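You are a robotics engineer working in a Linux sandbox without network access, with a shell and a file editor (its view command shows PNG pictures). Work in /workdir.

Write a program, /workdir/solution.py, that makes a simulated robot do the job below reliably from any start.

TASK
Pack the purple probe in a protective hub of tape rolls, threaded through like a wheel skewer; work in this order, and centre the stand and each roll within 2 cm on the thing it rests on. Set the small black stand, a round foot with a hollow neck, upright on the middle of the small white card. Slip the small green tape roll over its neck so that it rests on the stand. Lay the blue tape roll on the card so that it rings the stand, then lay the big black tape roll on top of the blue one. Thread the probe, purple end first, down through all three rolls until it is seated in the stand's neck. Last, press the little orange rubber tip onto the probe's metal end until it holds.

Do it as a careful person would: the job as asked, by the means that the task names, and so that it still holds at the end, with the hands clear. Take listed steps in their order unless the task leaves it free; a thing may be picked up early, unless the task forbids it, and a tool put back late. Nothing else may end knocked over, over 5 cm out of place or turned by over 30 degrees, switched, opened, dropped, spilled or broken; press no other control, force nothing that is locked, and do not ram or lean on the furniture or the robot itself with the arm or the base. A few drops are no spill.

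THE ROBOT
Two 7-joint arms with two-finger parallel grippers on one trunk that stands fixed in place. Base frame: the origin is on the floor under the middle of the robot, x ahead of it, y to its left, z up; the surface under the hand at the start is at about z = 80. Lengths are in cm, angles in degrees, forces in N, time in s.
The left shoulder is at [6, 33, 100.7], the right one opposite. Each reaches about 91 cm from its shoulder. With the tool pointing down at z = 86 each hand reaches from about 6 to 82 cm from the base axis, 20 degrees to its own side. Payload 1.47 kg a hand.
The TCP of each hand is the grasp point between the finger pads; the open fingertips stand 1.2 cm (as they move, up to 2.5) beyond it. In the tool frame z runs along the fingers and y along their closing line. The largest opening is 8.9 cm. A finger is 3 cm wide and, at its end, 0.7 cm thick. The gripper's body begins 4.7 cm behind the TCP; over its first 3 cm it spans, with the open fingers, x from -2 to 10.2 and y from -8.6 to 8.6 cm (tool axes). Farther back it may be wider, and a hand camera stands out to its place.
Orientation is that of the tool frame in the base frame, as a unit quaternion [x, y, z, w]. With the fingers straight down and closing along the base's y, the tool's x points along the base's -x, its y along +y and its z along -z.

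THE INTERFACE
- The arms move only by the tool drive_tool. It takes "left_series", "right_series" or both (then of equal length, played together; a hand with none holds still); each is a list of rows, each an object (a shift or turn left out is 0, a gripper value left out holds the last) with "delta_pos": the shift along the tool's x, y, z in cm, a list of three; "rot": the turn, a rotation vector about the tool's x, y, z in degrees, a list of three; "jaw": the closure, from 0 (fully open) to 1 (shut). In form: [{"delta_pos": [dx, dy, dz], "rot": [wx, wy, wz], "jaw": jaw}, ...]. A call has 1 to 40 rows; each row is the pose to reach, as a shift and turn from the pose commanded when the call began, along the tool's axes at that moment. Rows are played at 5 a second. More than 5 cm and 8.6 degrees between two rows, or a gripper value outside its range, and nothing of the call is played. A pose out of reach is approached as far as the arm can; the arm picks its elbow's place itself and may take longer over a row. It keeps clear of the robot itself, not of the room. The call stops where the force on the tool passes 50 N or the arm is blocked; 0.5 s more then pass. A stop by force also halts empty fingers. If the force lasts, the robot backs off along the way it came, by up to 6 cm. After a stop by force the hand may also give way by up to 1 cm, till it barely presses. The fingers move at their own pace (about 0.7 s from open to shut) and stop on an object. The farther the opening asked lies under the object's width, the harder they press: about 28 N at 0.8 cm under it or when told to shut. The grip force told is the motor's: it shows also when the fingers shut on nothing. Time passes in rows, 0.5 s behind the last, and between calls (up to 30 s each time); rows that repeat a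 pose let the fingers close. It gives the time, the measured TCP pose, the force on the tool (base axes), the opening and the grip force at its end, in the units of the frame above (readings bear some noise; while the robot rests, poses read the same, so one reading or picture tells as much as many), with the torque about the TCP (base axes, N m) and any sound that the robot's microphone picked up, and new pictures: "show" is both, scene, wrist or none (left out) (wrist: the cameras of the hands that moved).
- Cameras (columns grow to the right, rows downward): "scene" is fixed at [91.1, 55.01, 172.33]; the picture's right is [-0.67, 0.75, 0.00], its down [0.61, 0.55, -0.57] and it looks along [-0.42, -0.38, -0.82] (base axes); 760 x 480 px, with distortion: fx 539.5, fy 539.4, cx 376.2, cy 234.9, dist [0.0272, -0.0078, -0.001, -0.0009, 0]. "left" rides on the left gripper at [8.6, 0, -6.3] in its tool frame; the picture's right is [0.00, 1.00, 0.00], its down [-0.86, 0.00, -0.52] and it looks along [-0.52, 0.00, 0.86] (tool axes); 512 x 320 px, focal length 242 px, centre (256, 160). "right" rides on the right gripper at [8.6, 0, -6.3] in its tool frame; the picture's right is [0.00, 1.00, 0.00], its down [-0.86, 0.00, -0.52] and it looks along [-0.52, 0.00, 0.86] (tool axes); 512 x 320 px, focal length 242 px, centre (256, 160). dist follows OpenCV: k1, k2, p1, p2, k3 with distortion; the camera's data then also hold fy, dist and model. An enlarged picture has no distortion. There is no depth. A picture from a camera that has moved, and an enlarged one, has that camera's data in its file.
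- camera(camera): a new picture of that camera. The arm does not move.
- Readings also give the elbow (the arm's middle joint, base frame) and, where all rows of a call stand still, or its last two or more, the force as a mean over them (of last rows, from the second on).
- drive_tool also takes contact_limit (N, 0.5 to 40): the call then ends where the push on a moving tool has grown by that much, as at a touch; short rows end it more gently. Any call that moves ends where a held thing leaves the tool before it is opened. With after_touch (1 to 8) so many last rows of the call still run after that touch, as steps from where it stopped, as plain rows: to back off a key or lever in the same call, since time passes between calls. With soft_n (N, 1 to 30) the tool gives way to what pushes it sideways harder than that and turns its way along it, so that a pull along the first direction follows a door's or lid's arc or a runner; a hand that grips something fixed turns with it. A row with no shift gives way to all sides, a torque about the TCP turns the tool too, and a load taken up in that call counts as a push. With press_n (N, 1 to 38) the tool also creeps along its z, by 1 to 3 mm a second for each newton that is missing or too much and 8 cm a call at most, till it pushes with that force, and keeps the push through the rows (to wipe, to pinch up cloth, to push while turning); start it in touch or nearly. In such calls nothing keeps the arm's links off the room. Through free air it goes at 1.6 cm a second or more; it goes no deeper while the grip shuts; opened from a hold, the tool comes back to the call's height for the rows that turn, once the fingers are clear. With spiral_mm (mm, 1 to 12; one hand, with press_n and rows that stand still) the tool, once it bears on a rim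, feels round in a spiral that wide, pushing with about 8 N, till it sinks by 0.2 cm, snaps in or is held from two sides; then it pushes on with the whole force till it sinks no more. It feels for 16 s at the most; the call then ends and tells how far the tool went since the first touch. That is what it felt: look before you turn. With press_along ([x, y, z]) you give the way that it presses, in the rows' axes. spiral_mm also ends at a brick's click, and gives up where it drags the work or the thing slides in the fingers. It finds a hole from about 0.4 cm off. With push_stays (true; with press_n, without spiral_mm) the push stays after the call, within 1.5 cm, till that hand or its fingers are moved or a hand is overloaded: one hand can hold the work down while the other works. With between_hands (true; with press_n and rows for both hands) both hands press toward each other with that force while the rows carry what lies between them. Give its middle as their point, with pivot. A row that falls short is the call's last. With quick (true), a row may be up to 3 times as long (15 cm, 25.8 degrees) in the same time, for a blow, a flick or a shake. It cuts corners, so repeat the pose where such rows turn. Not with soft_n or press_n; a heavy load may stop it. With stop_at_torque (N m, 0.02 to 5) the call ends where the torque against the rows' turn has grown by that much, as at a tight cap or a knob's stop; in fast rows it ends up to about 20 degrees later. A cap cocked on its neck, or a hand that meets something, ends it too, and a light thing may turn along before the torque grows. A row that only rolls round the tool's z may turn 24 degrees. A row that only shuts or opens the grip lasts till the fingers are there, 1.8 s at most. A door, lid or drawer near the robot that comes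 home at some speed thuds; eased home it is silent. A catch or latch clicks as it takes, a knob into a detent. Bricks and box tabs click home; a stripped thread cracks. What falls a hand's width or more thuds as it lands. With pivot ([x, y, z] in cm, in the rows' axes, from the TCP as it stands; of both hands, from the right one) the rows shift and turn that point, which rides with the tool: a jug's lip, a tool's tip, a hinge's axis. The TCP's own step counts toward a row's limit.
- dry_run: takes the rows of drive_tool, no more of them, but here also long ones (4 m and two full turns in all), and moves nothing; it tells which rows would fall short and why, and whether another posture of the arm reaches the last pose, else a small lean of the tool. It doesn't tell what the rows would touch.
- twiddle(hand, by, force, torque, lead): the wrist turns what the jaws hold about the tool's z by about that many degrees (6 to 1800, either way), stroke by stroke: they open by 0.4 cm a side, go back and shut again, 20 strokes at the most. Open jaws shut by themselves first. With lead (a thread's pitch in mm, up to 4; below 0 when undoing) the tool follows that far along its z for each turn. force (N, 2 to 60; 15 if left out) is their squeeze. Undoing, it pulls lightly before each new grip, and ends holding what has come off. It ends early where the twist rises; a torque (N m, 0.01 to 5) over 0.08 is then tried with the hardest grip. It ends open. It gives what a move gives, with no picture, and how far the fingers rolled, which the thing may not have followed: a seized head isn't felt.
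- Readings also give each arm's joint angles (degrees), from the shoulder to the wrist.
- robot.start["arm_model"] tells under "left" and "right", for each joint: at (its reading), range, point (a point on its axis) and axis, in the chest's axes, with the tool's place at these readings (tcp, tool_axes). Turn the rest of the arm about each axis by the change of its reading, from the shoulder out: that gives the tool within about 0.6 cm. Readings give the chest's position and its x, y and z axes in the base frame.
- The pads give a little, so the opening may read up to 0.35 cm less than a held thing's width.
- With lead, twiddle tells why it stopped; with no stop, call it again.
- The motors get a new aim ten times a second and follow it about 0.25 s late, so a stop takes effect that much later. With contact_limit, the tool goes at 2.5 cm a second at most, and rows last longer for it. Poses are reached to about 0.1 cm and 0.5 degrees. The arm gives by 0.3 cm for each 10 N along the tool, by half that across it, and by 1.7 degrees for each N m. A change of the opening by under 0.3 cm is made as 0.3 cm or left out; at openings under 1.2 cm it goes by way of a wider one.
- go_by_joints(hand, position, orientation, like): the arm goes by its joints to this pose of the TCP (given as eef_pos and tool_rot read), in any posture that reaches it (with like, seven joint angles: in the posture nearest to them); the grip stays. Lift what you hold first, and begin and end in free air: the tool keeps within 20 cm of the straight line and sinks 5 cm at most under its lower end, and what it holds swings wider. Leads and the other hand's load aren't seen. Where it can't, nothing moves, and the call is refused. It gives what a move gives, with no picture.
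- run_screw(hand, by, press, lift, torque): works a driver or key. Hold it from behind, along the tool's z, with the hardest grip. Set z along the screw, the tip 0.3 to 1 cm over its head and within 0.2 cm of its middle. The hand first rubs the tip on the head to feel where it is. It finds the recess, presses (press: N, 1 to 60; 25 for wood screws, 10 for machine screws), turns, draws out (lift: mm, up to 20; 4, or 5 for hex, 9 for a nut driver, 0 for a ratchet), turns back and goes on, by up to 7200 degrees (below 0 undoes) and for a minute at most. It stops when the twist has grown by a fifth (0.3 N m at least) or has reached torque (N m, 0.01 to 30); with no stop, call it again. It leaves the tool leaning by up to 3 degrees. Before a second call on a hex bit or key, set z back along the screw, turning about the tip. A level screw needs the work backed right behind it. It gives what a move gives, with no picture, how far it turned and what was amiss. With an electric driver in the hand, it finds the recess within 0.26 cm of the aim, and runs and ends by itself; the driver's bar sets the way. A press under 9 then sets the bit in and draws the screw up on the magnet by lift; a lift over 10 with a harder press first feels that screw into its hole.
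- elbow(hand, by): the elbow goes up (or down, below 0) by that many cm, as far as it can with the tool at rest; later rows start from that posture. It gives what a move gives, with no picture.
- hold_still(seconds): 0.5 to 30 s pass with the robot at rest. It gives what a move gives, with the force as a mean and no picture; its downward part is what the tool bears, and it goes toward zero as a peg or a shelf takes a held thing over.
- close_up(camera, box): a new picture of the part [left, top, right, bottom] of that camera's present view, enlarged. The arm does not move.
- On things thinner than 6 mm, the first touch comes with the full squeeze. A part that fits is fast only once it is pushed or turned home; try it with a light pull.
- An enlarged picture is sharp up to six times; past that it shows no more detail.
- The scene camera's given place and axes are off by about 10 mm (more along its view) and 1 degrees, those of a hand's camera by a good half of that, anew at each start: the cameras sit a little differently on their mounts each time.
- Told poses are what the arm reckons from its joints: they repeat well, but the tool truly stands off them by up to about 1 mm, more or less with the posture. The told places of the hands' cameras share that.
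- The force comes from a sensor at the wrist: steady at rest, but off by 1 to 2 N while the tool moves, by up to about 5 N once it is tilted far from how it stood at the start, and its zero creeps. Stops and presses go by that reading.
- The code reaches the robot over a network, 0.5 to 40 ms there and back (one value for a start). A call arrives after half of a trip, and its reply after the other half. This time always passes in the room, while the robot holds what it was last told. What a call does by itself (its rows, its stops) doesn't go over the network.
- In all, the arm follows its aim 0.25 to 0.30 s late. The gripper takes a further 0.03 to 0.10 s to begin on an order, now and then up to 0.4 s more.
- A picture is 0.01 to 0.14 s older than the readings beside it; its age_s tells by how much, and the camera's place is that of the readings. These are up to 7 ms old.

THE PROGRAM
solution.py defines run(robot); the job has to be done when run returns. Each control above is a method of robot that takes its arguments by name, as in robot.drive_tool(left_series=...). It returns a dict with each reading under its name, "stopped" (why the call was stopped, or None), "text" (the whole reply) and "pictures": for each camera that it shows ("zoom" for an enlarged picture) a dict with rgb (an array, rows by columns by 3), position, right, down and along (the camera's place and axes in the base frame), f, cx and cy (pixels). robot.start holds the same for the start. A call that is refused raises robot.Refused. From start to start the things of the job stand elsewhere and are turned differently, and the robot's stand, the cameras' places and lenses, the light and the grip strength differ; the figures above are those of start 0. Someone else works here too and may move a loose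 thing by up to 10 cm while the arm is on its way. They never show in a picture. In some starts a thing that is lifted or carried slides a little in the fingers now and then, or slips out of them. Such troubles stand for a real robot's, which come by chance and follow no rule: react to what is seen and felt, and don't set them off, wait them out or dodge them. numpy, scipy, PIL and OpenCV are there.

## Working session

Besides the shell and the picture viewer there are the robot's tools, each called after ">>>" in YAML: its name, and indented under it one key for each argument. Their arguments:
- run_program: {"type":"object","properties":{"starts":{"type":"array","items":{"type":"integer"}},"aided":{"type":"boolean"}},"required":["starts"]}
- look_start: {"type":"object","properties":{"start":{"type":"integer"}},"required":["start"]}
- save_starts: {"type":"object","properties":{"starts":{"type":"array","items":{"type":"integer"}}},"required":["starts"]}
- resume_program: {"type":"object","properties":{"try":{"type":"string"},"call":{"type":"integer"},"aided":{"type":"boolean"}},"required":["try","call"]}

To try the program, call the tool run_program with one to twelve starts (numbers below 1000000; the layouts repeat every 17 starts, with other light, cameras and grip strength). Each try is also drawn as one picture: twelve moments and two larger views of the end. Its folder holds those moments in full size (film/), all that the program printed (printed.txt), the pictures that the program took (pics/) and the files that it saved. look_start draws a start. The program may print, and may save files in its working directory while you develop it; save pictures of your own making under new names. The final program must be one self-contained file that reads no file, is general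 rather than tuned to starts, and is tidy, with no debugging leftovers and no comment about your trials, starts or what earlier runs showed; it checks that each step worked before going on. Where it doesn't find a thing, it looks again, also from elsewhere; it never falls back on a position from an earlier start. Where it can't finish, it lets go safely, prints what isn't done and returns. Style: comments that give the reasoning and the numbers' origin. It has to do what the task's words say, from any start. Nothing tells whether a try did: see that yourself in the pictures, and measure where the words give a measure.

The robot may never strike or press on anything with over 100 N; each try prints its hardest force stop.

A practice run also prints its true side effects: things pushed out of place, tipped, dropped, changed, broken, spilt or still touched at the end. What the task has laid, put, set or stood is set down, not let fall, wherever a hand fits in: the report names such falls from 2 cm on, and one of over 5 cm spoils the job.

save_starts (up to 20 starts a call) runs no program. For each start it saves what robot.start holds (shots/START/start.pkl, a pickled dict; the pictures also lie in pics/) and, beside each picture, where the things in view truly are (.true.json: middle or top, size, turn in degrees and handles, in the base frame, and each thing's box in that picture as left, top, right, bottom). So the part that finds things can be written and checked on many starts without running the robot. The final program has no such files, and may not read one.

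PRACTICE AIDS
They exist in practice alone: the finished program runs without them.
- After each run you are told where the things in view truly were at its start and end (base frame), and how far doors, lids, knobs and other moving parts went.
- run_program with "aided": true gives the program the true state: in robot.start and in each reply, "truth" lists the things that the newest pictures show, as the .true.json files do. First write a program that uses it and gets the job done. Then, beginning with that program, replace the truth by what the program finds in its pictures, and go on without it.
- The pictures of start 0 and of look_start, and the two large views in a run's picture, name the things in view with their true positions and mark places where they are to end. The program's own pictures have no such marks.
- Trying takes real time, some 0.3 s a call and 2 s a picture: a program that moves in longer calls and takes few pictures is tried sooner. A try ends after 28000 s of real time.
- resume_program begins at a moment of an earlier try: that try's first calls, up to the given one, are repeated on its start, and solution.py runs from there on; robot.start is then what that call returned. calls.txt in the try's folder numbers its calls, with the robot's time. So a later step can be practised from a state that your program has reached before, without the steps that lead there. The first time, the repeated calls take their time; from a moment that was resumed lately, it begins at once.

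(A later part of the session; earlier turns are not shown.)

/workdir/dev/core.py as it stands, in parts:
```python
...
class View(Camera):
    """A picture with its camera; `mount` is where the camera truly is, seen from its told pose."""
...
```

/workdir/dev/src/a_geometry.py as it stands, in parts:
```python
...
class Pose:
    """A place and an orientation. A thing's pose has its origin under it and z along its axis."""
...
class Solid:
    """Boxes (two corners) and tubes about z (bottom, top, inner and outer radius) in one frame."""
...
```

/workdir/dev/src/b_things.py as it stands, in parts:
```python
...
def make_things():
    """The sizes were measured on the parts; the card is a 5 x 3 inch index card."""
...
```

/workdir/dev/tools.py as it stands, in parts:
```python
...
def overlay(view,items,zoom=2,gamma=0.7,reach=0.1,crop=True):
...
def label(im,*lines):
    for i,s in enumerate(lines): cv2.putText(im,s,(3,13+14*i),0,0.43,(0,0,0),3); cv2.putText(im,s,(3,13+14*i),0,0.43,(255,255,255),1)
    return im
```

```bash
cd /workdir; grep -n "press_on" runs/012_start11/log.txt; awk '/> pick rubber/{f=1} f' runs/012_start11/log.txt | cut -c1-230
```

```text
261: 252.3 c144 > press_on right
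309: 288.1 c184 < press_on RAISED Setback('the rubber tip does not go onto the probe')
333: 309.0 c196 > press_on right
403: 355.4 c233 > press_on left
 232.0 c134 > pick rubber tip 
 232.0 c134 > plan_grasp rubber tip 
 232.0 c134    grasp right [63.31 -7.25 82.63] -104.99999999999999 [-0.  0.  0.] 3.5 cpu 0.3
 232.0 c134 > park left
 234.4 c135     mv l 6  [ 51.77  22.97 105.76] w 3.19 F [-0.8  0.  -0.6] J [ -77   43   84  105   21   79 -103] 
 236.9 c136     mv l 0  [ 29.97  47.98 108.01] w 3.19 F [-0.5  0.2  0.2] J [ -31  -38   -1  132   -1   86 -101] 
 242.1 c137     mv r 23  [63.35 -7.32 90.95] w 2.84 F [ 0.  -0.2  0.1] J [  3  38  31  79 -20  69 -40] 
 243.3 c138     mv r 2  [63.31 -7.29 90.96] w 3.51 F [-0.2 -0.2  0. ] J [  2  37  31  79 -20  69 -40] 
 243.3 c139   fit v50 confirm rubber tip q 1.00 [63.06 -6.92 80.86] tilt 0.0 moved [-0.25  0.33  0.  ] ERR [ 0.06  0.08 -0.24] ttilt 0
 243.3 c139   fit v50 confirm rubber tip q 1.00 [63.07 -6.88 80.94] tilt 0.4 moved [-0.24  0.37  0.08] ERR [ 0.07  0.12 -0.16] ttilt 0
 246.3 c140     mv r 4 lim=5 [63.01 -6.94 85.3 ] w 3.51 F [-0.2 -0.1  0.2] J [  3  40  29  84 -21  62 -38] 
 246.3 c141   fit v51 confirm rubber tip q 1.00 [63.04 -6.91 80.87] tilt 0.0 moved [-0.02  0.    0.  ] ERR [ 0.04  0.09 -0.23] ttilt 0
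 246.3 c141   fit v51 confirm rubber tip q 1.00 [63.04 -6.88 80.91] tilt 0.2 moved [-0.01  0.03  0.04] ERR [ 0.04  0.12 -0.19] ttilt 0
 246.3 c141 > grab right rubber tip 
 249.2 c142     mv r 11 lim=5 [63.07 -6.92 82.62] w 3.51 F [-0.2 -0.3  0.1] J [  4  43  28  84 -22  59 -38] 
 250.8 c143     mv r 2  [63.07 -6.92 82.62] w 1.57 F [-0.3 -0.1  0.1] J [  4  43  28  84 -22  59 -38] 
 252.3 c144     mv r 5  [63.13 -6.85 85.6 ] w 1.57 F [-0.1 -0.2 -0.2] J [  3  41  29  83 -21  62 -39] 
 252.3 c144    -> True
 252.3 c144 > press_on right
 252.3 c144 > plan_yaw right   
 252.3 c144    -> 255
 252.3 c144 > park left
 256.2 c145     mv r 15  [49.18 12.38 98.2 ] w 1.57 F [ 0.1 -0.3  0.3] J [ 24  36  35  70 -20  80 -18] 
 256.2 c146   fit v52 measure_probe probe q 0.61 [49.11 12.45 87.11] tilt 2.2 moved [-0.12 -0.07  0.  ] ERR [-0.19 -0.45 -0.19] ttilt 0
 256.2 c147   fit v53 look_in_hand rubber tip q 0.86 [49.15 12.45 96.54] tilt 0.1 moved [-0.02  0.07  0.09] ERR [ 0.05  0.15 -0.16] ttilt 0
 257.3 c148     mv r 1  [49.23 12.69 97.06] w 1.57 F [-0.3  0.   0.3] J [ 24  36  35  72 -20  78 -18] 
 258.1 c149     mv r 1  [49.33 12.54 96.67] w 1.57 F [-0.4  0.  -0.1] J [ 24  37  35  71 -20  78 -18] 
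 261.0 c150     mv r 24 lim=13 [49.41 12.55 96.2 ] w 1.51 F [-0.2 -0.2  0.9] J [ 23  37  35  72 -20  77 -18] stopped in row 12 (right hand): the force on the tool changed by as much as was asked; the commanded
 261.0 c151   fit v54 look_in_hand rubber tip q 0.90 [49.42 12.66 94.68] tilt 1.3 moved [0.03 0.03 0.15] ERR [ 0.12  0.26 -0.12] ttilt 4
 262.0 c152     mv r 2  [49.35 12.5  98.64] w 1.51 F [-0.2 -0.1 -0.2] J [ 25  37  34  68 -20  82 -18] 
 262.0 c152 > park left
 262.8 c153     mv r 1  [49.22 12.56 98.  ] w 1.51 F [-0.2  0.   0. ] J [ 25  37  34  68 -20  81 -18] 
 262.8 c154   fit v55 measure_probe probe q 0.47 [49.03 12.25 87.11] tilt 5.0 moved [-0.08 -0.2   0.  ] ERR [-0.27 -0.75 -0.19] ttilt 0
 262.8 c155   fit v56 look_in_hand rubber tip q 0.92 [49.24 12.61 96.44] tilt 0.6 moved [ 0.02 -0.03 -0.04] ERR [ 0.04  0.21 -0.06] ttilt 3
 263.9 c156     mv r 1  [49.34 12.85 96.83] w 1.51 F [-0.3  0.1 -0.1] J [ 26  39  34  68 -21  81 -18] 
 264.6 c157     mv r 1  [49.31 12.88 96.52] w 1.51 F [-0.3 -0.2 -0.1] J [ 26  39  34  68 -21  80 -18] 
 267.5 c158     mv r 24 lim=13 [49.38 12.93 96.19] w 1.51 F [-0.3 -0.3  1.7] J [ 26  38  34  69 -21  79 -18] stopped in row 11 (right hand): the force on the tool changed by as much as was asked; the commanded
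 267.5 c159   fit v57 look_in_hand rubber tip q 0.90 [49.39 13.   94.69] tilt 1.2 moved [-0.01  0.03  0.07] ERR [ 0.09  0.2  -0.11] ttilt 4
 268.5 c160     mv r 2  [49.32 12.82 98.63] w 1.51 F [-0.1  0.  -0.2] J [ 26  38  34  66 -20  83 -18] 
 268.5 c160 > park left
 269.3 c161     mv r 1  [49.27 12.76 97.83] w 1.51 F [-0.3  0.  -0.1] J [ 27  39  33  65 -21  84 -17] 
 269.3 c162   fit v58 measure_probe probe q 0.75 [49.31 12.93 87.11] tilt 1.4 moved [0.28 0.68 0.  ] ERR [ 0.01 -0.07 -0.19] ttilt 0
 269.3 c163   fit v59 look_in_hand rubber tip q 0.92 [49.28 12.76 96.34] tilt 0.2 moved [ 0.   -0.03  0.01] ERR [ 0.08  0.26 -0.06] ttilt 3
 270.4 c164     mv r 1  [49.29 12.96 96.88] w 1.51 F [-0.3 -0.2  0. ] J [ 27  39  33  66 -22  82 -17] 
 271.1 c165     mv r 1  [49.32 12.93 96.58] w 1.51 F [-0.3 -0.1 -0.2] J [ 27  40  33  65 -21  83 -18] 
 274.0 c166     mv r 24 lim=13 [49.39 13.01 96.19] w 1.51 F [-0.3  0.   1.5] J [ 27  40  33  66 -21  82 -18] stopped in row 12 (right hand): the force on the tool changed by as much as was asked; the commanded
 274.0 c167   fit v60 look_in_hand rubber tip q 0.92 [49.38 13.02 94.68] tilt 0.6 moved [-0.01  0.   -0.02] ERR [ 0.08  0.22 -0.12] ttilt 3
 275.1 c168     mv r 2  [49.38 12.95 98.64] w 1.51 F [-0.3 -0.2 -0.1] J [ 28  40  32  61 -21  86 -18] 
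 275.1 c168 > park left
 275.8 c169     mv r 1  [49.3  13.04 97.86] w 1.51 F [-0.4 -0.2  0.1] J [ 28  40  32  64 -21  84 -18] 
 275.8 c170   fit v61 measure_probe probe q 0.79 [49.37 13.08 87.12] tilt 0.3 moved [0.06 0.15 0.  ] ERR [ 0.07  0.08 -0.18] ttilt 0
 275.8 c171   fit v62 look_in_hand rubber tip q 0.87 [49.28 13.04 96.32] tilt 0.3 moved [-0.02  0.   -0.03] ERR [ 0.08  0.24 -0.08] ttilt 3
 276.9 c172     mv r 1  [49.47 13.46 97.02] w 1.51 F [-0.2 -0.2  0.4] J [ 29  41  32  62 -22  84 -18] 
 277.7 c173     mv r 1  [49.4  13.25 96.51] w 1.51 F [-0.3  0.  -0.5] J [ 28  41  32  64 -21  83 -18] 
 280.4 c174     mv r 24 lim=13 [49.43 13.35 96.23] w 1.51 F [-0.4 -0.2  1.2] J [ 28  40  32  66 -22  82 -18] stopped in row 11 (right hand): the force on the tool changed by as much as was asked; the commanded
 280.4 c175   fit v63 look_in_hand rubber tip q 0.92 [49.45 13.33 94.71] tilt 0.8 moved [ 0.04 -0.02  0.02] ERR [ 0.05  0.23 -0.09] ttilt 3
 281.4 c176     mv r 2  [49.45 13.37 98.58] w 1.51 F [-0.1 -0.2 -0.1] J [ 29  41  32  60 -21  86 -18] 
 281.4 c176 > park left
 282.2 c177     mv r 1  [49.36 13.12 98.03] w 1.51 F [-0.4 -0.2  0.3] J [ 29  40  32  62 -22  86 -18] 
 282.2 c178   fit v64 measure_probe probe q 0.79 [49.36 13.11 87.12] tilt 0.1 moved [-0.01  0.04  0.  ] ERR [ 0.06  0.11 -0.18] ttilt 0
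 282.2 c179   fit v65 look_in_hand rubber tip q 0.89 [49.35 13.11 96.47] tilt 0.3 moved [-0.02  0.03 -0.04] ERR [ 0.05  0.21 -0.13] ttilt 2
 283.3 c180     mv r 1  [49.25 12.94 96.92] w 1.51 F [-0.2 -0.1  0. ] J [ 28  40  32  64 -21  84 -18] 
 284.0 c181     mv r 1  [49.33 12.85 96.62] w 1.51 F [-0.1  0.   0. ] J [ 28  39  32  66 -21  82 -18] 
 287.0 c182     mv r 24 lim=13 [49.45 13.   96.19] w 1.51 F [-0.4 -0.1  1.6] J [ 27  39  32  67 -21  81 -18] stopped in row 12 (right hand): the force on the tool changed by as much as was asked; the commanded
 287.0 c183   fit v66 look_in_hand rubber tip q 0.91 [49.46 12.97 94.66] tilt 0.8 moved [ 0.02 -0.04  0.02] ERR [ 0.06  0.17 -0.14] ttilt 3
 288.1 c184     mv r 2  [49.37 12.99 98.64] w 1.51 F [-0.5 -0.3  0. ] J [ 29  40  32  62 -21  86 -18] 
 288.1 c184 < press_on RAISED Setback('the rubber tip does not go onto the probe')
 288.1 c184 > put_back right
 288.1 c184 > park left
 291.3 c185     mv r 13  [62.93 -6.92 85.8 ] w 1.51 F [-0.3 -0.1  0.1] J [  7  41  26  80 -21  66 -38] 
 295.0 c186     mv r 17 lim=3.0 [63.09 -6.92 82.57] w 1.51 F [ 0.  -0.2  0.4] J [  7  43  25  82 -22  62 -37] stopped in row 16 (right hand): the force on the tool changed by as much as was asked; the commanded
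 295.0 c186 > release right
 296.2 c187     mv r 2  [63.09 -6.92 82.57] w 3.13 F [-0.4 -0.3  0.1] J [  7  43  25  82 -22  62 -37] 
 297.9 c188     mv r 6  [63.22 -6.38 91.51] w 3.13 F [ 0.1 -0.3 -0.1] J [  8  39  26  74 -19  73 -39] 
 297.9 c188 > pick rubber tip 
 297.9 c188 > plan_grasp rubber tip 
 297.9 c188    grasp right [63.04 -6.91 82.64] -105.0 [-0.  0. -0.] 3.5 cpu 0.3
 297.9 c188 > park left
 299.0 c189     mv r 1  [62.93 -6.8  91.1 ] w 3.13 F [-0.3  0.2  0. ] J [  5  36  27  79 -17  68 -40] 
 299.9 c190     mv r 2  [62.95 -6.92 91.05] w 3.51 F [-0.2 -0.1  0.2] J [  5  36  27  80 -17  68 -40] 
 299.9 c191   fit v67 confirm rubber tip q 1.00 [63.08 -7.05 80.87] tilt 0.0 moved [ 0.04 -0.13  0.  ] ERR [ 0.08  0.05 -0.23] ttilt 0
 299.9 c191   fit v67 confirm rubber tip q 1.00 [63.09 -7.   80.96] tilt 0.4 moved [ 0.05 -0.09  0.09] ERR [ 0.09  0.1  -0.14] ttilt 0
 303.0 c192     mv r 4 lim=5 [63.11 -7.03 85.26] w 3.51 F [-0.1 -0.1  0.2] J [  5  40  26  83 -19  61 -40] 
 303.0 c193   fit v68 confirm rubber tip q 1.00 [63.09 -7.   80.87] tilt 0.0 moved [0.01 0.04 0.  ] ERR [ 0.09  0.1  -0.23] ttilt 0
 303.0 c193   fit v68 confirm rubber tip q 1.00 [63.09 -6.99 80.89] tilt 0.1 moved [0.02 0.06 0.02] ERR [ 0.09  0.11 -0.21] ttilt 0
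 303.0 c193 > grab right rubber tip 
 305.9 c194     mv r 11 lim=5 [63.09 -7.05 82.63] w 3.51 F [-0.1 -0.1  0.1] J [  6  42  25  85 -20  58 -39] 
 307.2 c195     mv r 2  [63.08 -7.06 82.64] w 1.51 F [-0.1 -0.1  0.1] J [  5  42  26  85 -20  57 -39] 
 309.0 c196     mv r 6  [63.15 -7.06 85.65] w 1.51 F [-0.2 -0.3 -0.1] J [  5  39  26  84 -18  61 -40] 
 309.0 c196    -> True
 309.0 c196 > press_on right
 309.0 c196 > plan_yaw right   
 309.0 c196    -> 255
 309.0 c196 > park left
 312.9 c197     mv r 15  [49.26 13.05 98.19] w 1.51 F [ 0.  -0.4 -0.1] J [ 28  36  30  68 -18  80 -19] 
 312.9 c198   fit v69 measure_probe probe q 0.76 [49.38 13.1  87.12] tilt 0.4 moved [ 0.02 -0.01  0.  ] ERR [ 0.08  0.1  -0.18] ttilt 0
 312.9 c199   fit v70 look_in_hand rubber tip q 0.90 [49.24 13.15 96.53] tilt 0.3 moved [-0.03  0.05  0.11] ERR [ 0.04  0.15 -0.17] ttilt 0
 313.9 c200     mv r 1  [49.36 13.05 97.12] w 1.51 F [-0.3 -0.3  0.6] J [ 27  36  30  70 -18  78 -19] 
 314.7 c201     mv r 1  [49.49 13.04 96.65] w 1.51 F [-0.1 -0.1  0.1] J [ 27  36  30  71 -18  77 -19] 
 317.6 c202     mv r 24 lim=13 [49.47 13.12 96.25] w 1.51 F [-0.1 -0.2  1.1] J [ 27  37  30  71 -18  77 -19] stopped in row 12 (right hand): the force on the tool changed by as much as was asked; the commanded
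 317.6 c203   fit v71 look_in_hand rubber tip q 0.92 [49.51 13.19 94.6 ] tilt 0.3 moved [ 0.04 -0.03  0.01] ERR [ 0.01  0.09 -0.2 ] ttilt 0
 318.7 c204     mv r 2  [49.4  13.07 98.7 ] w 1.51 F [-0.3  0.  -0.2] J [ 28  36  30  67 -18  81 -19] 
 318.7 c204 > park left
 319.4 c205     mv r 1  [49.35 13.1  98.1 ] w 1.51 F [-0.1 -0.2  0.4] J [ 28  36  30  68 -18  79 -19] 
 319.4 c206   fit v72 measure_probe probe q 0.76 [49.36 13.06 87.12] tilt 0.6 moved [-0.01 -0.04  0.  ] ERR [ 0.06  0.06 -0.18] ttilt 0
 319.4 c207   fit v73 look_in_hand rubber tip q 0.92 [49.38 13.16 96.44] tilt 0.3 moved [ 0.   -0.02 -0.01] ERR [ 0.08  0.16 -0.16] ttilt 0
 320.5 c208     mv r 1  [49.39 13.09 97.05] w 1.51 F [-0.2 -0.1  0.1] J [ 27  36  30  70 -18  78 -19] 
 321.3 c209     mv r 1  [49.38 13.13 96.65] w 1.51 F [-0.2 -0.1  0.1] J [ 27  36  30  72 -18  76 -19] 
 324.2 c210     mv r 24 lim=13 [49.43 13.28 96.25] w 1.57 F [-0.1  0.   0.9] J [ 27  36  30  72 -18  76 -19] stopped in row 12 (right hand): the force on the tool changed by as much as was asked; the commanded
 324.2 c211   fit v74 look_in_hand rubber tip q 0.81 [49.49 13.37 94.61] tilt 0.3 moved [0.01 0.02 0.02] ERR [ 0.09  0.17 -0.19] ttilt 0
 325.3 c212     mv r 2  [49.34 13.15 98.69] w 1.57 F [-0.1  0.  -0.2] J [ 28  36  30  68 -17  80 -19] 
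 325.3 c212 > park left
 326.0 c213     mv r 1  [49.31 13.03 98.04] w 1.57 F [-0.1 -0.1  0. ] J [ 27  36  30  70 -17  78 -19] 
 326.0 c214   fit v75 measure_probe probe q 0.77 [49.37 13.09 87.13] tilt 0.5 moved [0.   0.03 0.  ] ERR [ 0.07  0.09 -0.17] ttilt 0
 326.0 c215   fit v76 look_in_hand rubber tip q 0.81 [49.38 13.13 96.41] tilt 0.3 moved [0.01 0.01 0.01] ERR [ 0.08  0.13 -0.19] ttilt 0
 327.1 c216     mv r 1  [49.32 12.94 97.16] w 1.57 F [-0.3 -0.1  0.2] J [ 27  35  30  72 -17  76 -20] 
 327.9 c217     mv r 1  [49.35 12.94 96.54] w 1.57 F [-0.1  0.   0. ] J [ 27  36  30  72 -17  76 -19] 
 331.8 c218     mv r 24 lim=13 [49.31 12.99 95.35] w 1.57 F [0.  0.1 1.5] J [ 26  36  30  74 -17  73 -19] stopped in row 17 (right hand): the force on the tool changed by as much as was asked; the commanded
 331.8 c219   fit v77 look_in_hand rubber tip q 0.79 [49.38 13.11 93.7 ] tilt 0.1 moved [ 0.01  0.01 -0.01] ERR [ 0.08  0.11 -0.2 ] ttilt 0
 331.8 c219   fit v77 look_in_hand rubber tip q 0.79 [49.38 13.11 93.7 ] tilt 0.1 moved [ 0.01  0.01 -0.01] ERR [ 0.08  0.11 -0.2 ] ttilt 0
 331.8 c219   fit v77 look_in_hand rubber tip q 0.80 [49.44 13.33 93.92] tilt 5.4 moved [0.07 0.25 0.21] ERR [0.14 0.33 0.02] ttilt 0
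 331.8 c219   fit v77 look_in_hand rubber tip q 0.76 [49.32 12.91 93.5 ] tilt 6.7 moved [-0.06 -0.21 -0.23] ERR [ 0.02 -0.09 -0.4 ] ttilt 0
 331.8 c219   fit v77 look_in_hand rubber tip q 0.79 [49.52 13.63 94.21] tilt 11.4 moved [0.16 0.58 0.52] ERR [0.22 0.63 0.31] ttilt 0
 331.8 c219   fit v77 look_in_hand rubber tip q 0.79 [49.28 12.77 93.35] tilt 19.6 moved [-0.11 -0.37 -0.41] ERR [-0.02 -0.23 -0.55] ttilt 0
 331.8 c219   fit v77 look_in_hand rubber tip q 0.78 [49.35 13.01 93.6 ] tilt 2.6 moved [-0.02 -0.09  0.69] ERR [ 0.05  0.01 -0.3 ] ttilt 0
 331.8 c219   fit v77 look_in_hand rubber tip q 0.77 [49.4  13.2  93.79] tilt 2.6 moved [0.04 0.12 0.88] ERR [ 0.1   0.2  -0.11] ttilt 0
 331.8 c219   fit v77 look_in_hand rubber tip q 0.78 [49.3  12.84 93.43] tilt 8.8 moved [-0.08 -0.28  0.5 ] ERR [-0.   -0.16 -0.47] ttilt 0
 331.8 c219   fit v77 look_in_hand rubber tip q 0.20 [49.33 12.98 93.08] tilt 21.6 moved [-0.03 -0.07  0.19] ERR [ 0.03 -0.02 -0.82] ttilt 0
 331.8 c219   fit v77 look_in_hand rubber tip q 0.81 [49.27 12.74 93.32] tilt 20.1 moved [-0.11 -0.4   0.35] ERR [-0.03 -0.26 -0.58] ttilt 0
 331.8 c219   fit v77 look_in_hand rubber tip q 0.12 [49.38 13.16 92.33] tilt 0.8 moved [0.01 0.06 0.22] ERR [ 0.08  0.16 -1.57] ttilt 0
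 331.8 c219   fit v77 look_in_hand rubber tip q 0.11 [49.38 13.16 92.18] tilt 9.5 moved [0.02 0.08 0.08] ERR [ 0.08  0.16 -1.72] ttilt 0
 331.8 c219   fit v77 look_in_hand rubber tip q 0.25 [49.34 13.13 92.33] tilt 10.0 moved [-0.04  0.    0.19] ERR [ 0.04  0.13 -1.57] ttilt 0
 331.8 c219   fit v77 look_in_hand rubber tip q 0.13 [49.42 13.23 92.05] tilt 21.8 moved [ 0.06  0.18 -0.04] ERR [ 0.12  0.23 -1.85] ttilt 0
 331.8 c219   fit v77 look_in_hand rubber tip q 0.16 [49.33 13.07 92.47] tilt 22.7 moved [-0.05 -0.07  0.31] ERR [ 0.03  0.07 -1.43] ttilt 0
 334.0 c220     mv r 3  [49.27 12.94 96.14] w 1.57 F [-0.2  0.1 -0.1] J [ 27  36  30  73 -17  75 -19] 
 334.0 c220 > release right
 335.1 c221     mv r 2  [49.27 12.94 96.13] w 3.13 F [-0.1  0.  -0.1] J [ 27  36  30  73 -17  75 -19] 
 336.9 c222     mv r 6  [ 49.26  12.83 103.71] w 3.13 F [-0.1 -0.1 -0.2] J [ 30  36  29  59 -16  88 -20] 
 336.9 c222 > rests_on rubber tip probe  
 336.9 c223   fit v78 confirm rubber tip q 1.00 [49.36 13.18 94.5 ] tilt 0.4 moved [0.03 0.13 0.  ] ERR [0.16 0.28 0.1 ] ttilt 7
 336.9 c223   fit v78 confirm rubber tip q 1.00 [49.3  13.03 94.28] tilt 7.1 moved [-0.03 -0.02 -0.21] ERR [ 0.1   0.13 -0.12] ttilt 7
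 336.9 c223    -> False
 336.9 c223 > pick rubber tip 
 336.9 c223 > plan_grasp rubber tip 
 336.9 c223    grasp left [49.37 13.19 96.27] -240.00000000000003 [-0.38  0.09 -0.  ] 3.5 cpu 0.1
 336.9 c223 > park right
 338.1 c224     mv r 1  [ 49.28  12.83 105.81] w 3.13 F [-0.2  0.   0.1] J [ 31  38  29  53 -17  93 -21] 
 341.2 c225     mv r 0  [ 30.06 -47.94 107.99] w 3.13 F [-0.3  0.  -0.1] J [ -30  -38   -1  131   -1   87 -101] 
 345.0 c226     mv l 16  [ 49.35  13.17 104.75] w 3.19 F [-0.3 -0.1 -0.2] J [-21  -1  45 104   1  76 -36] 
 345.9 c227     mv l 2  [ 49.32  13.21 104.78] w 3.51 F [-0.2  0.  -0.3] J [-21  -1  45 104   1  76 -36] 
 345.9 c228   fit v79 confirm rubber tip q 0.62 [49.33 12.7  94.49] tilt 0.4 moved [-0.02 -0.49 -0.  ] ERR [ 0.13 -0.2   0.09] ttilt 7
 345.9 c228   fit v79 confirm rubber tip q 1.00 [49.29 12.82 94.27] tilt 7.6 moved [-0.07 -0.36 -0.22] ERR [ 0.09 -0.08 -0.13] ttilt 7
 349.3 c229     mv l 5 lim=5 [49.   12.32 98.54] w 3.51 F [ 0.1  0.  -0.2] J [-18   0  47 114  -9  65 -27] 
 349.3 c230   fit v80 confirm rubber tip q 1.00 [49.29 12.87 94.27] tilt 7.6 moved [-0.    0.05 -0.  ] ERR [ 0.09 -0.03 -0.13] ttilt 7
 349.3 c230   fit v80 confirm rubber tip q 1.00 [49.28 12.89 94.25] tilt 7.5 moved [-0.01  0.07 -0.02] ERR [ 0.08 -0.01 -0.15] ttilt 7
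 349.3 c230 > grab left rubber tip 
 352.2 c231     mv l 11 lim=5 [49.15 12.73 96.09] w 3.51 F [ 0.2 -0.5 -0.1] J [-18   2  47 117 -10  62 -26] 
 353.6 c232     mv l 2  [49.15 12.73 96.09] w 1.59 F [ 0.1 -0.5 -0.1] J [-18   2  47 117 -10  62 -26] 
 355.4 c233     mv l 6  [49.   12.49 99.07] w 1.59 F [ 0.3  0.3 -0.5] J [-18   0  46 113  -8  66 -27] 
 355.4 c233    -> True
 355.4 c233 > press_on left
 355.4 c233 > plan_yaw left   
 355.4 c233    -> 120
 356.3 c234     mv l 2  [49.46 13.23 98.28] w 1.59 F [-0.2 -0.2 -0.3] J [-20   1  44 113  -1  66 -35] 
 356.3 c235   fit v81 measure_probe probe q 0.70 [49.41 12.77 87.13] tilt 5.2 moved [ 0.05 -0.32  0.  ] ERR [ 0.11 -0.23 -0.17] ttilt 0
 356.3 c236   fit v82 look_in_hand rubber tip q 0.76 [49.5  13.14 96.38] tilt 0.8 moved [ 0.02 -0.03 -0.07] ERR [-0.   -0.06 -0.22] ttilt 2
 356.3 c236   fit v82 look_in_hand rubber tip q 0.76 [49.5  13.14 96.38] tilt 0.8 moved [ 0.02 -0.03 -0.07] ERR [-0.   -0.06 -0.22] ttilt 2
 356.3 c236   fit v82 look_in_hand rubber tip q 0.78 [49.62 12.93 96.62] tilt 5.5 moved [ 0.17 -0.29  0.17] ERR [ 0.12 -0.27  0.02] ttilt 2
 356.3 c236   fit v82 look_in_hand rubber tip q 0.75 [49.39 13.32 96.16] tilt 7.0 moved [-0.12  0.2  -0.31] ERR [-0.11  0.12 -0.44] ttilt 2
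 356.3 c236   fit v82 look_in_hand rubber tip q 0.78 [49.76 12.7  96.89] tilt 11.1 moved [ 0.34 -0.58  0.43] ERR [ 0.26 -0.5   0.29] ttilt 2
 356.3 c236   fit v82 look_in_hand rubber tip q 0.71 [49.31 13.49 95.96] tilt 18.9 moved [-0.23  0.42 -0.54] ERR [-0.19  0.29 -0.64] ttilt 2
 356.3 c236   fit v82 look_in_hand rubber tip q 0.76 [49.44 13.24 96.26] tilt 3.0 moved [-0.04  0.06  0.61] ERR [-0.06  0.04 -0.34] ttilt 2
 356.3 c236   fit v82 look_in_hand rubber tip q 0.76 [49.54 13.07 96.46] tilt 2.4 moved [ 0.09 -0.15  0.81] ERR [ 0.04 -0.13 -0.14] ttilt 2
 356.3 c236   fit v82 look_in_hand rubber tip q 0.74 [49.35 13.4  96.07] tilt 9.4 moved [-0.16  0.27  0.4 ] ERR [-0.15  0.2  -0.53] ttilt 2
 356.3 c236   fit v82 look_in_hand rubber tip q 0.78 [49.68 12.83 96.74] tilt 8.6 moved [ 0.26 -0.45  1.08] ERR [ 0.18 -0.37  0.14] ttilt 2
 356.3 c236   fit v82 look_in_hand rubber tip q 0.71 [49.3  13.51 95.93] tilt 20.2 moved [-0.24  0.44  0.23] ERR [-0.2   0.31 -0.67] ttilt 2
 356.3 c236   fit v82 look_in_hand rubber tip q 0.11 [49.38 13.35 95.1 ] tilt 0.7 moved [-0.1   0.17  0.24] ERR [-0.12  0.15 -1.5 ] ttilt 2
 356.3 c236   fit v82 look_in_hand rubber tip q 0.10 [49.37 13.36 94.97] tilt 9.7 moved [-0.08  0.13  0.12] ERR [-0.13  0.16 -1.63] ttilt 2
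 356.3 c236   fit v82 look_in_hand rubber tip q 0.21 [49.5  13.22 95.23] tilt 10.9 moved [-0.01  0.1   0.36] ERR [ 0.    0.02 -1.37] ttilt 2
 356.3 c236   fit v82 look_in_hand rubber tip q 0.42 [49.32 13.46 95.56] tilt 17.8 moved [-0.1   0.18  0.71] ERR [-0.18  0.26 -1.04] ttilt 2
 356.3 c236   fit v82 look_in_hand rubber tip q 0.14 [49.42 13.33 95.09] tilt 22.5 moved [-0.12  0.26  0.19] ERR [-0.08  0.13 -1.51] ttilt 2
 358.2 c237     mv l 1  [49.02 13.36 97.19] w 1.59 F [ 0.2 -0.2 -0.4] J [-19   0  44 116  -1  63 -35] 
 359.0 c238     mv l 1  [49.01 13.34 96.82] w 1.59 F [-0.1  0.  -0.2] J [-19   1  44 116  -1  63 -35] 
 361.8 c239     mv l 24 lim=13 [49.14 13.27 96.39] w 1.57 F [0.  0.1 1.6] J [-19   1  44 117  -2  62 -34] stopped in row 11 (left hand): the force on the tool changed by as much as was asked; the commanded 
 361.8 c240   fit v83 look_in_hand rubber tip q 0.79 [49.27 13.12 94.69] tilt 2.4 moved [ 0.06 -0.08  0.2 ] ERR [ 0.07 -0.18 -0.11] ttilt 6
 361.8 c240   fit v83 look_in_hand rubber tip q 0.79 [49.27 13.12 94.69] tilt 2.4 moved [ 0.06 -0.08  0.2 ] ERR [ 0.07 -0.18 -0.11] ttilt 6
 361.8 c240   fit v83 look_in_hand rubber tip q 0.80 [49.37 12.95 94.89] tilt 3.2 moved [ 0.19 -0.31  0.41] ERR [ 0.17 -0.35  0.09] ttilt 6
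 361.8 c240   fit v83 look_in_hand rubber tip q 0.80 [49.18 13.29 94.5 ] tilt 8.7 moved [-0.07  0.14 -0.01] ERR [-0.02 -0.01 -0.3 ] ttilt 6
 361.8 c240   fit v83 look_in_hand rubber tip q 0.78 [49.51 12.7  95.17] tilt 9.7 moved [ 0.38 -0.64  0.69] ERR [ 0.31 -0.6   0.37] ttilt 6
 361.8 c240   fit v83 look_in_hand rubber tip q 0.79 [49.09 13.41 94.34] tilt 18.5 moved [-0.19  0.33 -0.21] ERR [-0.11  0.11 -0.46] ttilt 6
 361.8 c240   fit v83 look_in_hand rubber tip q 0.37 [49.01 13.56 93.87] tilt 1.4 moved [-0.2   0.36  0.18] ERR [-0.19  0.26 -0.93] ttilt 6
 361.8 c240   fit v83 look_in_hand rubber tip q 0.40 [49.09 13.42 94.03] tilt 8.3 moved [-0.08  0.16  0.35] ERR [-0.11  0.12 -0.77] ttilt 6
 361.8 c240   fit v83 look_in_hand rubber tip q 0.80 [49.14 13.34 94.43] tilt 10.6 moved [-0.1   0.2   0.72] ERR [-0.06  0.04 -0.37] ttilt 6
 361.8 c240   fit v83 look_in_hand rubber tip q 0.43 [49.19 13.24 94.17] tilt 17.2 moved [ 0.06 -0.1   0.49] ERR [-0.01 -0.06 -0.63] ttilt 6
 361.8 c240   fit v83 look_in_hand rubber tip q 0.27 [49.33 13.02 94.08] tilt 22.5 moved [ 0.05 -0.06  0.33] ERR [ 0.13 -0.28 -0.72] ttilt 6
 361.8 c240   fit v83 look_in_hand rubber tip q 0.19 [49.07 13.51 93.03] tilt 0.7 moved [-0.13  0.31  0.14] ERR [-0.13  0.21 -1.77] ttilt 6
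 361.8 c240   fit v83 look_in_hand rubber tip q 0.27 [49.13 13.24 93.24] tilt 7.9 moved [-0.04 -0.02  0.36] ERR [-0.07 -0.06 -1.56] ttilt 6
 361.8 c240   fit v83 look_in_hand rubber tip q 0.26 [49.06 13.37 93.3 ] tilt 10.4 moved [-0.18  0.23  0.39] ERR [-0.14  0.07 -1.5 ] ttilt 6
 361.8 c240   fit v83 look_in_hand rubber tip q 0.26 [48.99 13.55 93.54] tilt 18.4 moved [-0.14  0.21  0.65] ERR [-0.21  0.25 -1.26] ttilt 6
 361.8 c240   fit v83 look_in_hand rubber tip q 0.10 [49.18 13.2  93.24] tilt 22.3 moved [-0.1   0.12  0.29] ERR [-0.02 -0.1  -1.56] ttilt 6
 363.7 c241     mv l 2  [49.02 13.32 98.86] w 1.57 F [-0.2 -0.4 -0.7] J [-19   0  44 114   0  67 -35] 
 364.5 c242     mv l 1  [49.09 13.38 98.07] w 1.57 F [ 0.2 -0.4  0. ] J [-18   2  44 113  -3  67 -32] 
 364.5 c243   fit v84 measure_probe probe q 0.78 [49.33 12.93 87.13] tilt 0.4 moved [-0.09  0.16  0.  ] ERR [ 0.03 -0.07 -0.17] ttilt 0
 364.5 c244   fit v85 look_in_hand rubber tip q 0.77 [49.14 13.31 96.33] tilt 0.3 moved [-0.03  0.03 -0.03] ERR [ 0.04 -0.09 -0.07] ttilt 4
 364.5 c244   fit v85 look_in_hand rubber tip q 0.77 [49.14 13.31 96.33] tilt 0.3 moved [-0.03  0.03 -0.03] ERR [ 0.04 -0.09 -0.07] ttilt 4
 364.5 c244   fit v85 look_in_hand rubber tip q 0.82 [49.26 13.12 96.54] tilt 5.8 moved [ 0.11 -0.2   0.21] ERR [ 0.16 -0.28  0.14] ttilt 4
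 364.5 c244   fit v85 look_in_hand rubber tip q 0.83 [49.04 13.49 96.13] tilt 6.8 moved [-0.15  0.24 -0.26] ERR [-0.06  0.09 -0.27] ttilt 4
 364.5 c244   fit v85 look_in_hand rubber tip q 0.78 [49.42 12.85 96.82] tilt 12.3 moved [ 0.3  -0.52  0.51] ERR [ 0.32 -0.55  0.42] ttilt 4
 364.5 c244   fit v85 look_in_hand rubber tip q 0.86 [48.97 13.62 95.99] tilt 17.7 moved [-0.23  0.39 -0.45] ERR [-0.13  0.22 -0.41] ttilt 4
 364.5 c244   fit v85 look_in_hand rubber tip q 0.80 [49.09 13.4  96.23] tilt 2.7 moved [-0.08  0.12  0.67] ERR [-0.01  0.   -0.17] ttilt 4
 364.5 c244   fit v85 look_in_hand rubber tip q 0.77 [49.19 13.23 96.42] tilt 3.1 moved [ 0.04 -0.09  0.88] ERR [ 0.09 -0.17  0.02] ttilt 4
 364.5 c244   fit v85 look_in_hand rubber tip q 0.84 [49.01 13.54 96.07] tilt 8.7 moved [-0.18  0.29  0.48] ERR [-0.09  0.14 -0.33] ttilt 4
 364.5 c244   fit v85 look_in_hand rubber tip q 0.55 [49.13 13.36 95.96] tilt 18.9 moved [ 0.   -0.01  0.45] ERR [ 0.03 -0.04 -0.44] ttilt 4
 364.5 c244   fit v85 look_in_hand rubber tip q 0.84 [48.96 13.64 95.96] tilt 18.8 moved [-0.25  0.42  0.32] ERR [-0.14  0.24 -0.44] ttilt 4
 364.5 c244   fit v85 look_in_hand rubber tip q 0.12 [49.14 13.4  94.97] tilt 0.7 moved [-0.03  0.12  0.21] ERR [ 0.04  0.   -1.43] ttilt 4
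 364.5 c244   fit v85 look_in_hand rubber tip q 0.11 [49.24 13.21 94.94] tilt 9.2 moved [ 0.08 -0.11  0.21] ERR [ 0.14 -0.19 -1.46] ttilt 4
 364.5 c244   fit v85 look_in_hand rubber tip q 0.14 [49.14 13.39 95.11] tilt 10.4 moved [-0.05  0.13  0.31] ERR [ 0.04 -0.01 -1.29] ttilt 4
 364.5 c244   fit v85 look_in_hand rubber tip q 0.11 [49.25 13.18 94.74] tilt 20.9 moved [ 0.13 -0.19  0.03] ERR [ 0.15 -0.22 -1.66] ttilt 4
 364.5 c244   fit v85 look_in_hand rubber tip q 0.11 [49.15 13.35 95.14] tilt 22.3 moved [-0.05  0.12  0.3 ] ERR [ 0.05 -0.05 -1.26] ttilt 4
 366.5 c245     mv l 1  [49.57 12.5  97.29] w 1.57 F [ 0.  -0.1 -0.4] J [-14  11  45 105 -13  76 -25] 
 367.3 c246     mv l 1  [49.52 12.65 96.93] w 1.57 F [ 0.  -0.3  0. ] J [-14  11  45 106 -13  75 -25] 
 370.0 c247     mv l 24 lim=13 [49.69 12.58 96.41] w 1.57 F [ 0.2 -0.2  0.9] J [-14  11  45 106 -13  74 -25] stopped in row 11 (left hand): the force on the tool changed by as much as was asked; the commanded 
 370.0 c248   fit v86 look_in_hand rubber tip q 0.83 [49.53 12.87 94.53] tilt 0.6 moved [-0.   -0.02  0.04] ERR [-0.07  0.07 -0.27] ttilt 3
 371.1 c249     mv l 2  [49.54 12.59 98.89] w 1.57 F [ 0.3 -0.2 -0.5] J [-14  10  45 104 -12  77 -26] 
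 371.9 c250     mv l 1  [49.56 12.75 98.26] w 1.57 F [ 0.3 -0.2 -0.3] J [-14  10  44 104 -12  76 -26] 
 371.9 c251   fit v87 measure_probe probe q 0.74 [49.35 12.94 87.14] tilt 0.4 moved [0.02 0.01 0.  ] ERR [ 0.05 -0.06 -0.16] ttilt 0
 371.9 c252   fit v88 look_in_hand rubber tip q 0.79 [49.41 13.01 96.38] tilt 0.6 moved [ 0.02 -0.01 -0.  ] ERR [-0.09  0.11 -0.22] ttilt 3
 371.9 c252   fit v88 look_in_hand rubber tip q 0.79 [49.41 13.01 96.38] tilt 0.6 moved [ 0.02 -0.01 -0.  ] ERR [-0.09  0.11 -0.22] ttilt 3
 371.9 c252   fit v88 look_in_hand rubber tip q 0.77 [49.52 12.82 96.54] tilt 7.0 moved [ 0.17 -0.26  0.14] ERR [ 0.02 -0.08 -0.06] ttilt 3
 371.9 c252   fit v88 look_in_hand rubber tip q 0.79 [49.32 13.14 96.27] tilt 6.3 moved [-0.09  0.18 -0.11] ERR [-0.18  0.24 -0.33] ttilt 3
 371.9 c252   fit v88 look_in_hand rubber tip q 0.76 [49.67 12.57 96.76] tilt 13.6 moved [ 0.36 -0.57  0.31] ERR [ 0.17 -0.33  0.16] ttilt 3
 371.9 c252   fit v88 look_in_hand rubber tip q 0.72 [49.34 13.12 96.26] tilt 20.3 moved [-0.12  0.23 -0.11] ERR [-0.16  0.22 -0.34] ttilt 3
 371.9 c252   fit v88 look_in_hand rubber tip q 0.79 [49.38 13.06 96.33] tilt 0.9 moved [-0.01  0.04  0.75] ERR [-0.12  0.16 -0.27] ttilt 3
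 371.9 c252   fit v88 look_in_hand rubber tip q 0.47 [49.23 13.28 95.99] tilt 8.9 moved [-0.11  0.2   0.38] ERR [-0.27  0.38 -0.61] ttilt 3
 371.9 c252   fit v88 look_in_hand rubber tip q 0.77 [49.3  13.18 96.23] tilt 7.9 moved [-0.12  0.21  0.66] ERR [-0.2   0.28 -0.37] ttilt 3
 371.9 c252   fit v88 look_in_hand rubber tip q 0.50 [49.36 13.06 96.11] tilt 18.5 moved [ 0.05 -0.08  0.46] ERR [-0.14  0.16 -0.49] ttilt 3
 371.9 c252   fit v88 look_in_hand rubber tip q 0.76 [49.31 13.17 96.22] tilt 19.7 moved [-0.15  0.28  0.64] ERR [-0.19  0.27 -0.38] ttilt 3
 371.9 c252   fit v88 look_in_hand rubber tip q 0.05 [49.27 13.21 95.26] tilt 0.2 moved [-0.11  0.18  0.47] ERR [-0.23  0.31 -1.34] ttilt 3
 371.9 c252   fit v88 look_in_hand rubber tip q 0.12 [49.3  13.07 95.19] tilt 9.3 moved [-0.05 -0.01  0.38] ERR [-0.2   0.17 -1.41] ttilt 3
 371.9 c252   fit v88 look_in_hand rubber tip q 0.16 [49.47 12.9  95.01] tilt 10.0 moved [ 0.05 -0.06  0.24] ERR [-0.03 -0.   -1.59] ttilt 3
 371.9 c252   fit v88 look_in_hand rubber tip q 0.22 [49.1  13.49 95.33] tilt 23.5 moved [-0.21  0.35  0.48] ERR [-0.4   0.59 -1.27] ttilt 3
 371.9 c252   fit v88 look_in_hand rubber tip q 0.13 [49.35 13.04 95.24] tilt 21.9 moved [-0.11  0.15  0.47] ERR [-0.15  0.14 -1.36] ttilt 3
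 373.8 c253     mv l 1  [49.31 12.82 97.34] w 1.57 F [ 0.4 -0.5 -0.4] J [-15   9  44 106 -11  74 -27] 
 374.6 c254     mv l 1  [49.52 12.74 96.89] w 1.57 F [-0.2  0.  -0.1] J [-14  10  44 107 -12  74 -26] 
 378.5 c255     mv l 24 lim=13 [49.57 12.77 95.41] w 1.57 F [ 0.  -1.2 -1. ] J [-14  10  44 109 -12  71 -26] stopped in row 17 (left hand): the force on the tool changed by as much as was asked; the commanded 
 378.5 c256   fit v89 look_in_hand rubber tip q 0.81 [49.44 13.03 93.57] tilt 0.5 moved [-0.01  0.02  0.04] ERR [-0.06  0.03 -0.23] ttilt 2
 379.7 c257     mv l 3  [49.51 12.79 96.21] w 1.57 F [ 0.2 -1.  -0.8] J [-14  10  44 108 -12  72 -26] 
 379.7 c257 > release left
 380.9 c258     mv l 2  [49.52 12.78 96.22] w 3.13 F [ 0.2 -0.2 -0.3] J [-14  10  44 108 -12  72 -26] 
 382.6 c259     mv l 6  [ 49.99  11.87 103.77] w 3.13 F [ 0.   0.1 -0.4] J [-12  10  44  95 -11  85 -26] 
 382.6 c259 > rests_on rubber tip probe  
 382.6 c260   fit v90 confirm rubber tip q 0.69 [49.55 12.77 94.37] tilt 0.2 moved [ 0.19 -0.27 -0.  ] ERR [ 0.25 -0.43  0.57] ttilt 0
 382.6 c260   fit v90 confirm rubber tip q 1.00 [49.36 13.12 93.67] tilt 0.4 moved [-0.    0.07 -0.71] ERR [ 0.06 -0.08 -0.13] ttilt 0
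 382.6 c260    -> True
 382.6 c260 > park left
 383.6 c261     mv l 1  [ 50.02  11.89 105.76] w 3.13 F [ 0.2 -0.3  0. ] J [-12  10  44  92 -11  88 -26] 
 385.9 c262     mv l 0  [ 29.96  48.01 107.98] w 3.13 F [ 0.1 -0.3  0.3] J [ -30  -38   -1  132   -1   86 -101] 
 385.9 c262 > park right
```

```bash
cd /workdir; cat >> dev/tools.py <<'EOF'

def load_view(run,n):
    d=pickle.load(open('/workdir/runs/%s/v%03d.pkl'%(run,n),'rb'))
    R=d['pose'][1]
    pic=dict(rgb=d['rgb'],f=d['f'],cx=d['c'][0],cy=d['c'][1],position=d['pose'][0],right=R[:,0],down=R[:,1],along=R[:,2])
    bl=[(Solid(boxes=b,tubes=t),Pose(p,R_)) for b,t,p,R_ in d['blockers']]
    v=View(pic,d['gains'],Pose(),bl); v.T=d['T']; v.tool=Pose(*d['tool']); v.width=d['width']; v.n=n; v.arm=d['arm']
    return v
def own(v,things):
    """swap pickled solids for the things' own ones"""
    out=[]
    for s,p in v.blockers:
        for th in things:
            if [tuple(np.round(t,2)) for t in th.solid.tubes]==[tuple(np.round(t,2)) for t in s.tubes] and len(s.boxes)==len(th.solid.boxes): s=th.solid
        out.append((s,p))
    v.blockers=out; return v
THINGS=make_things(); BY={t.name:t for t in THINGS}
EOF
cat dev/mont.py; cat > /tmp/a.py <<'EOF'
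import sys; sys.path.insert(0,'/workdir/dev')
from tools import *
run='012_start11'
F=pickle.load(open('/workdir/runs/%s/fits.pkl'%run,'rb'))
ims=[]
for n in (49,52,53,69,70,71,77,78,81,82):
    v=own(load_view(run,n),THINGS); f=[f for f in F if f['n']==n][0]
    im=overlay(v,[(BY[f['name']],Pose(*f['pose']))],zoom=1,crop=False)
    ims.append(label(im,'v%d %s q%.2f f=%d'%(n,f['who'],f['q'],v.focal)))
rows=[np.hstack(ims[i:i+3]+[ims[0]*0]*(3-len(ims[i:i+3]))) for i in range(0,len(ims),3)]
cv2.imwrite('/workdir/pics/a.png',np.vstack(rows))
EOF
python3 /tmp/a.py
```

```text
import sys, cv2, numpy as np
def mont(files, out, cols=3, gamma=1.0, scale=1.0, label=False):
    ims=[cv2.imread(f) if isinstance(f,str) else f for f in files]
    if scale!=1: ims=[cv2.resize(i,None,fx=scale,fy=scale,interpolation=cv2.INTER_AREA if scale<1 else cv2.INTER_CUBIC) for i in ims]
    h=max(i.shape[0] for i in ims); w=max(i.shape[1] for i in ims)
    rows=(len(ims)+cols-1)//cols
    M=np.zeros((rows*h,cols*w,3),np.uint8)
    for k,i in enumerate(ims):
        if gamma!=1: i=(255*(i/255.)**gamma).astype(np.uint8)
        i=i.copy()
        if label and isinstance(files[k],str): cv2.putText(i,files[k][-44:],(3,12),0,0.42,(0,255,255),1)
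        M[k//cols*h:k//cols*h+i.shape[0],k%cols*w:k%cols*w+i.shape[1]]=i
    cv2.imwrite(out,M)
if __name__=='__main__':
    import argparse
    a=argparse.ArgumentParser(); a.add_argument('out'); a.add_argument('files',nargs='+'); a.add_argument('-c',type=int,default=3); a.add_argument('-g',type=float,default=1); a.add_argument('-s',type=float,default=1); a.add_argument('-l',action='store_true')
    a=a.parse_args(); mont(a.files,a.out,a.c,a.g,a.s,a.l)
```

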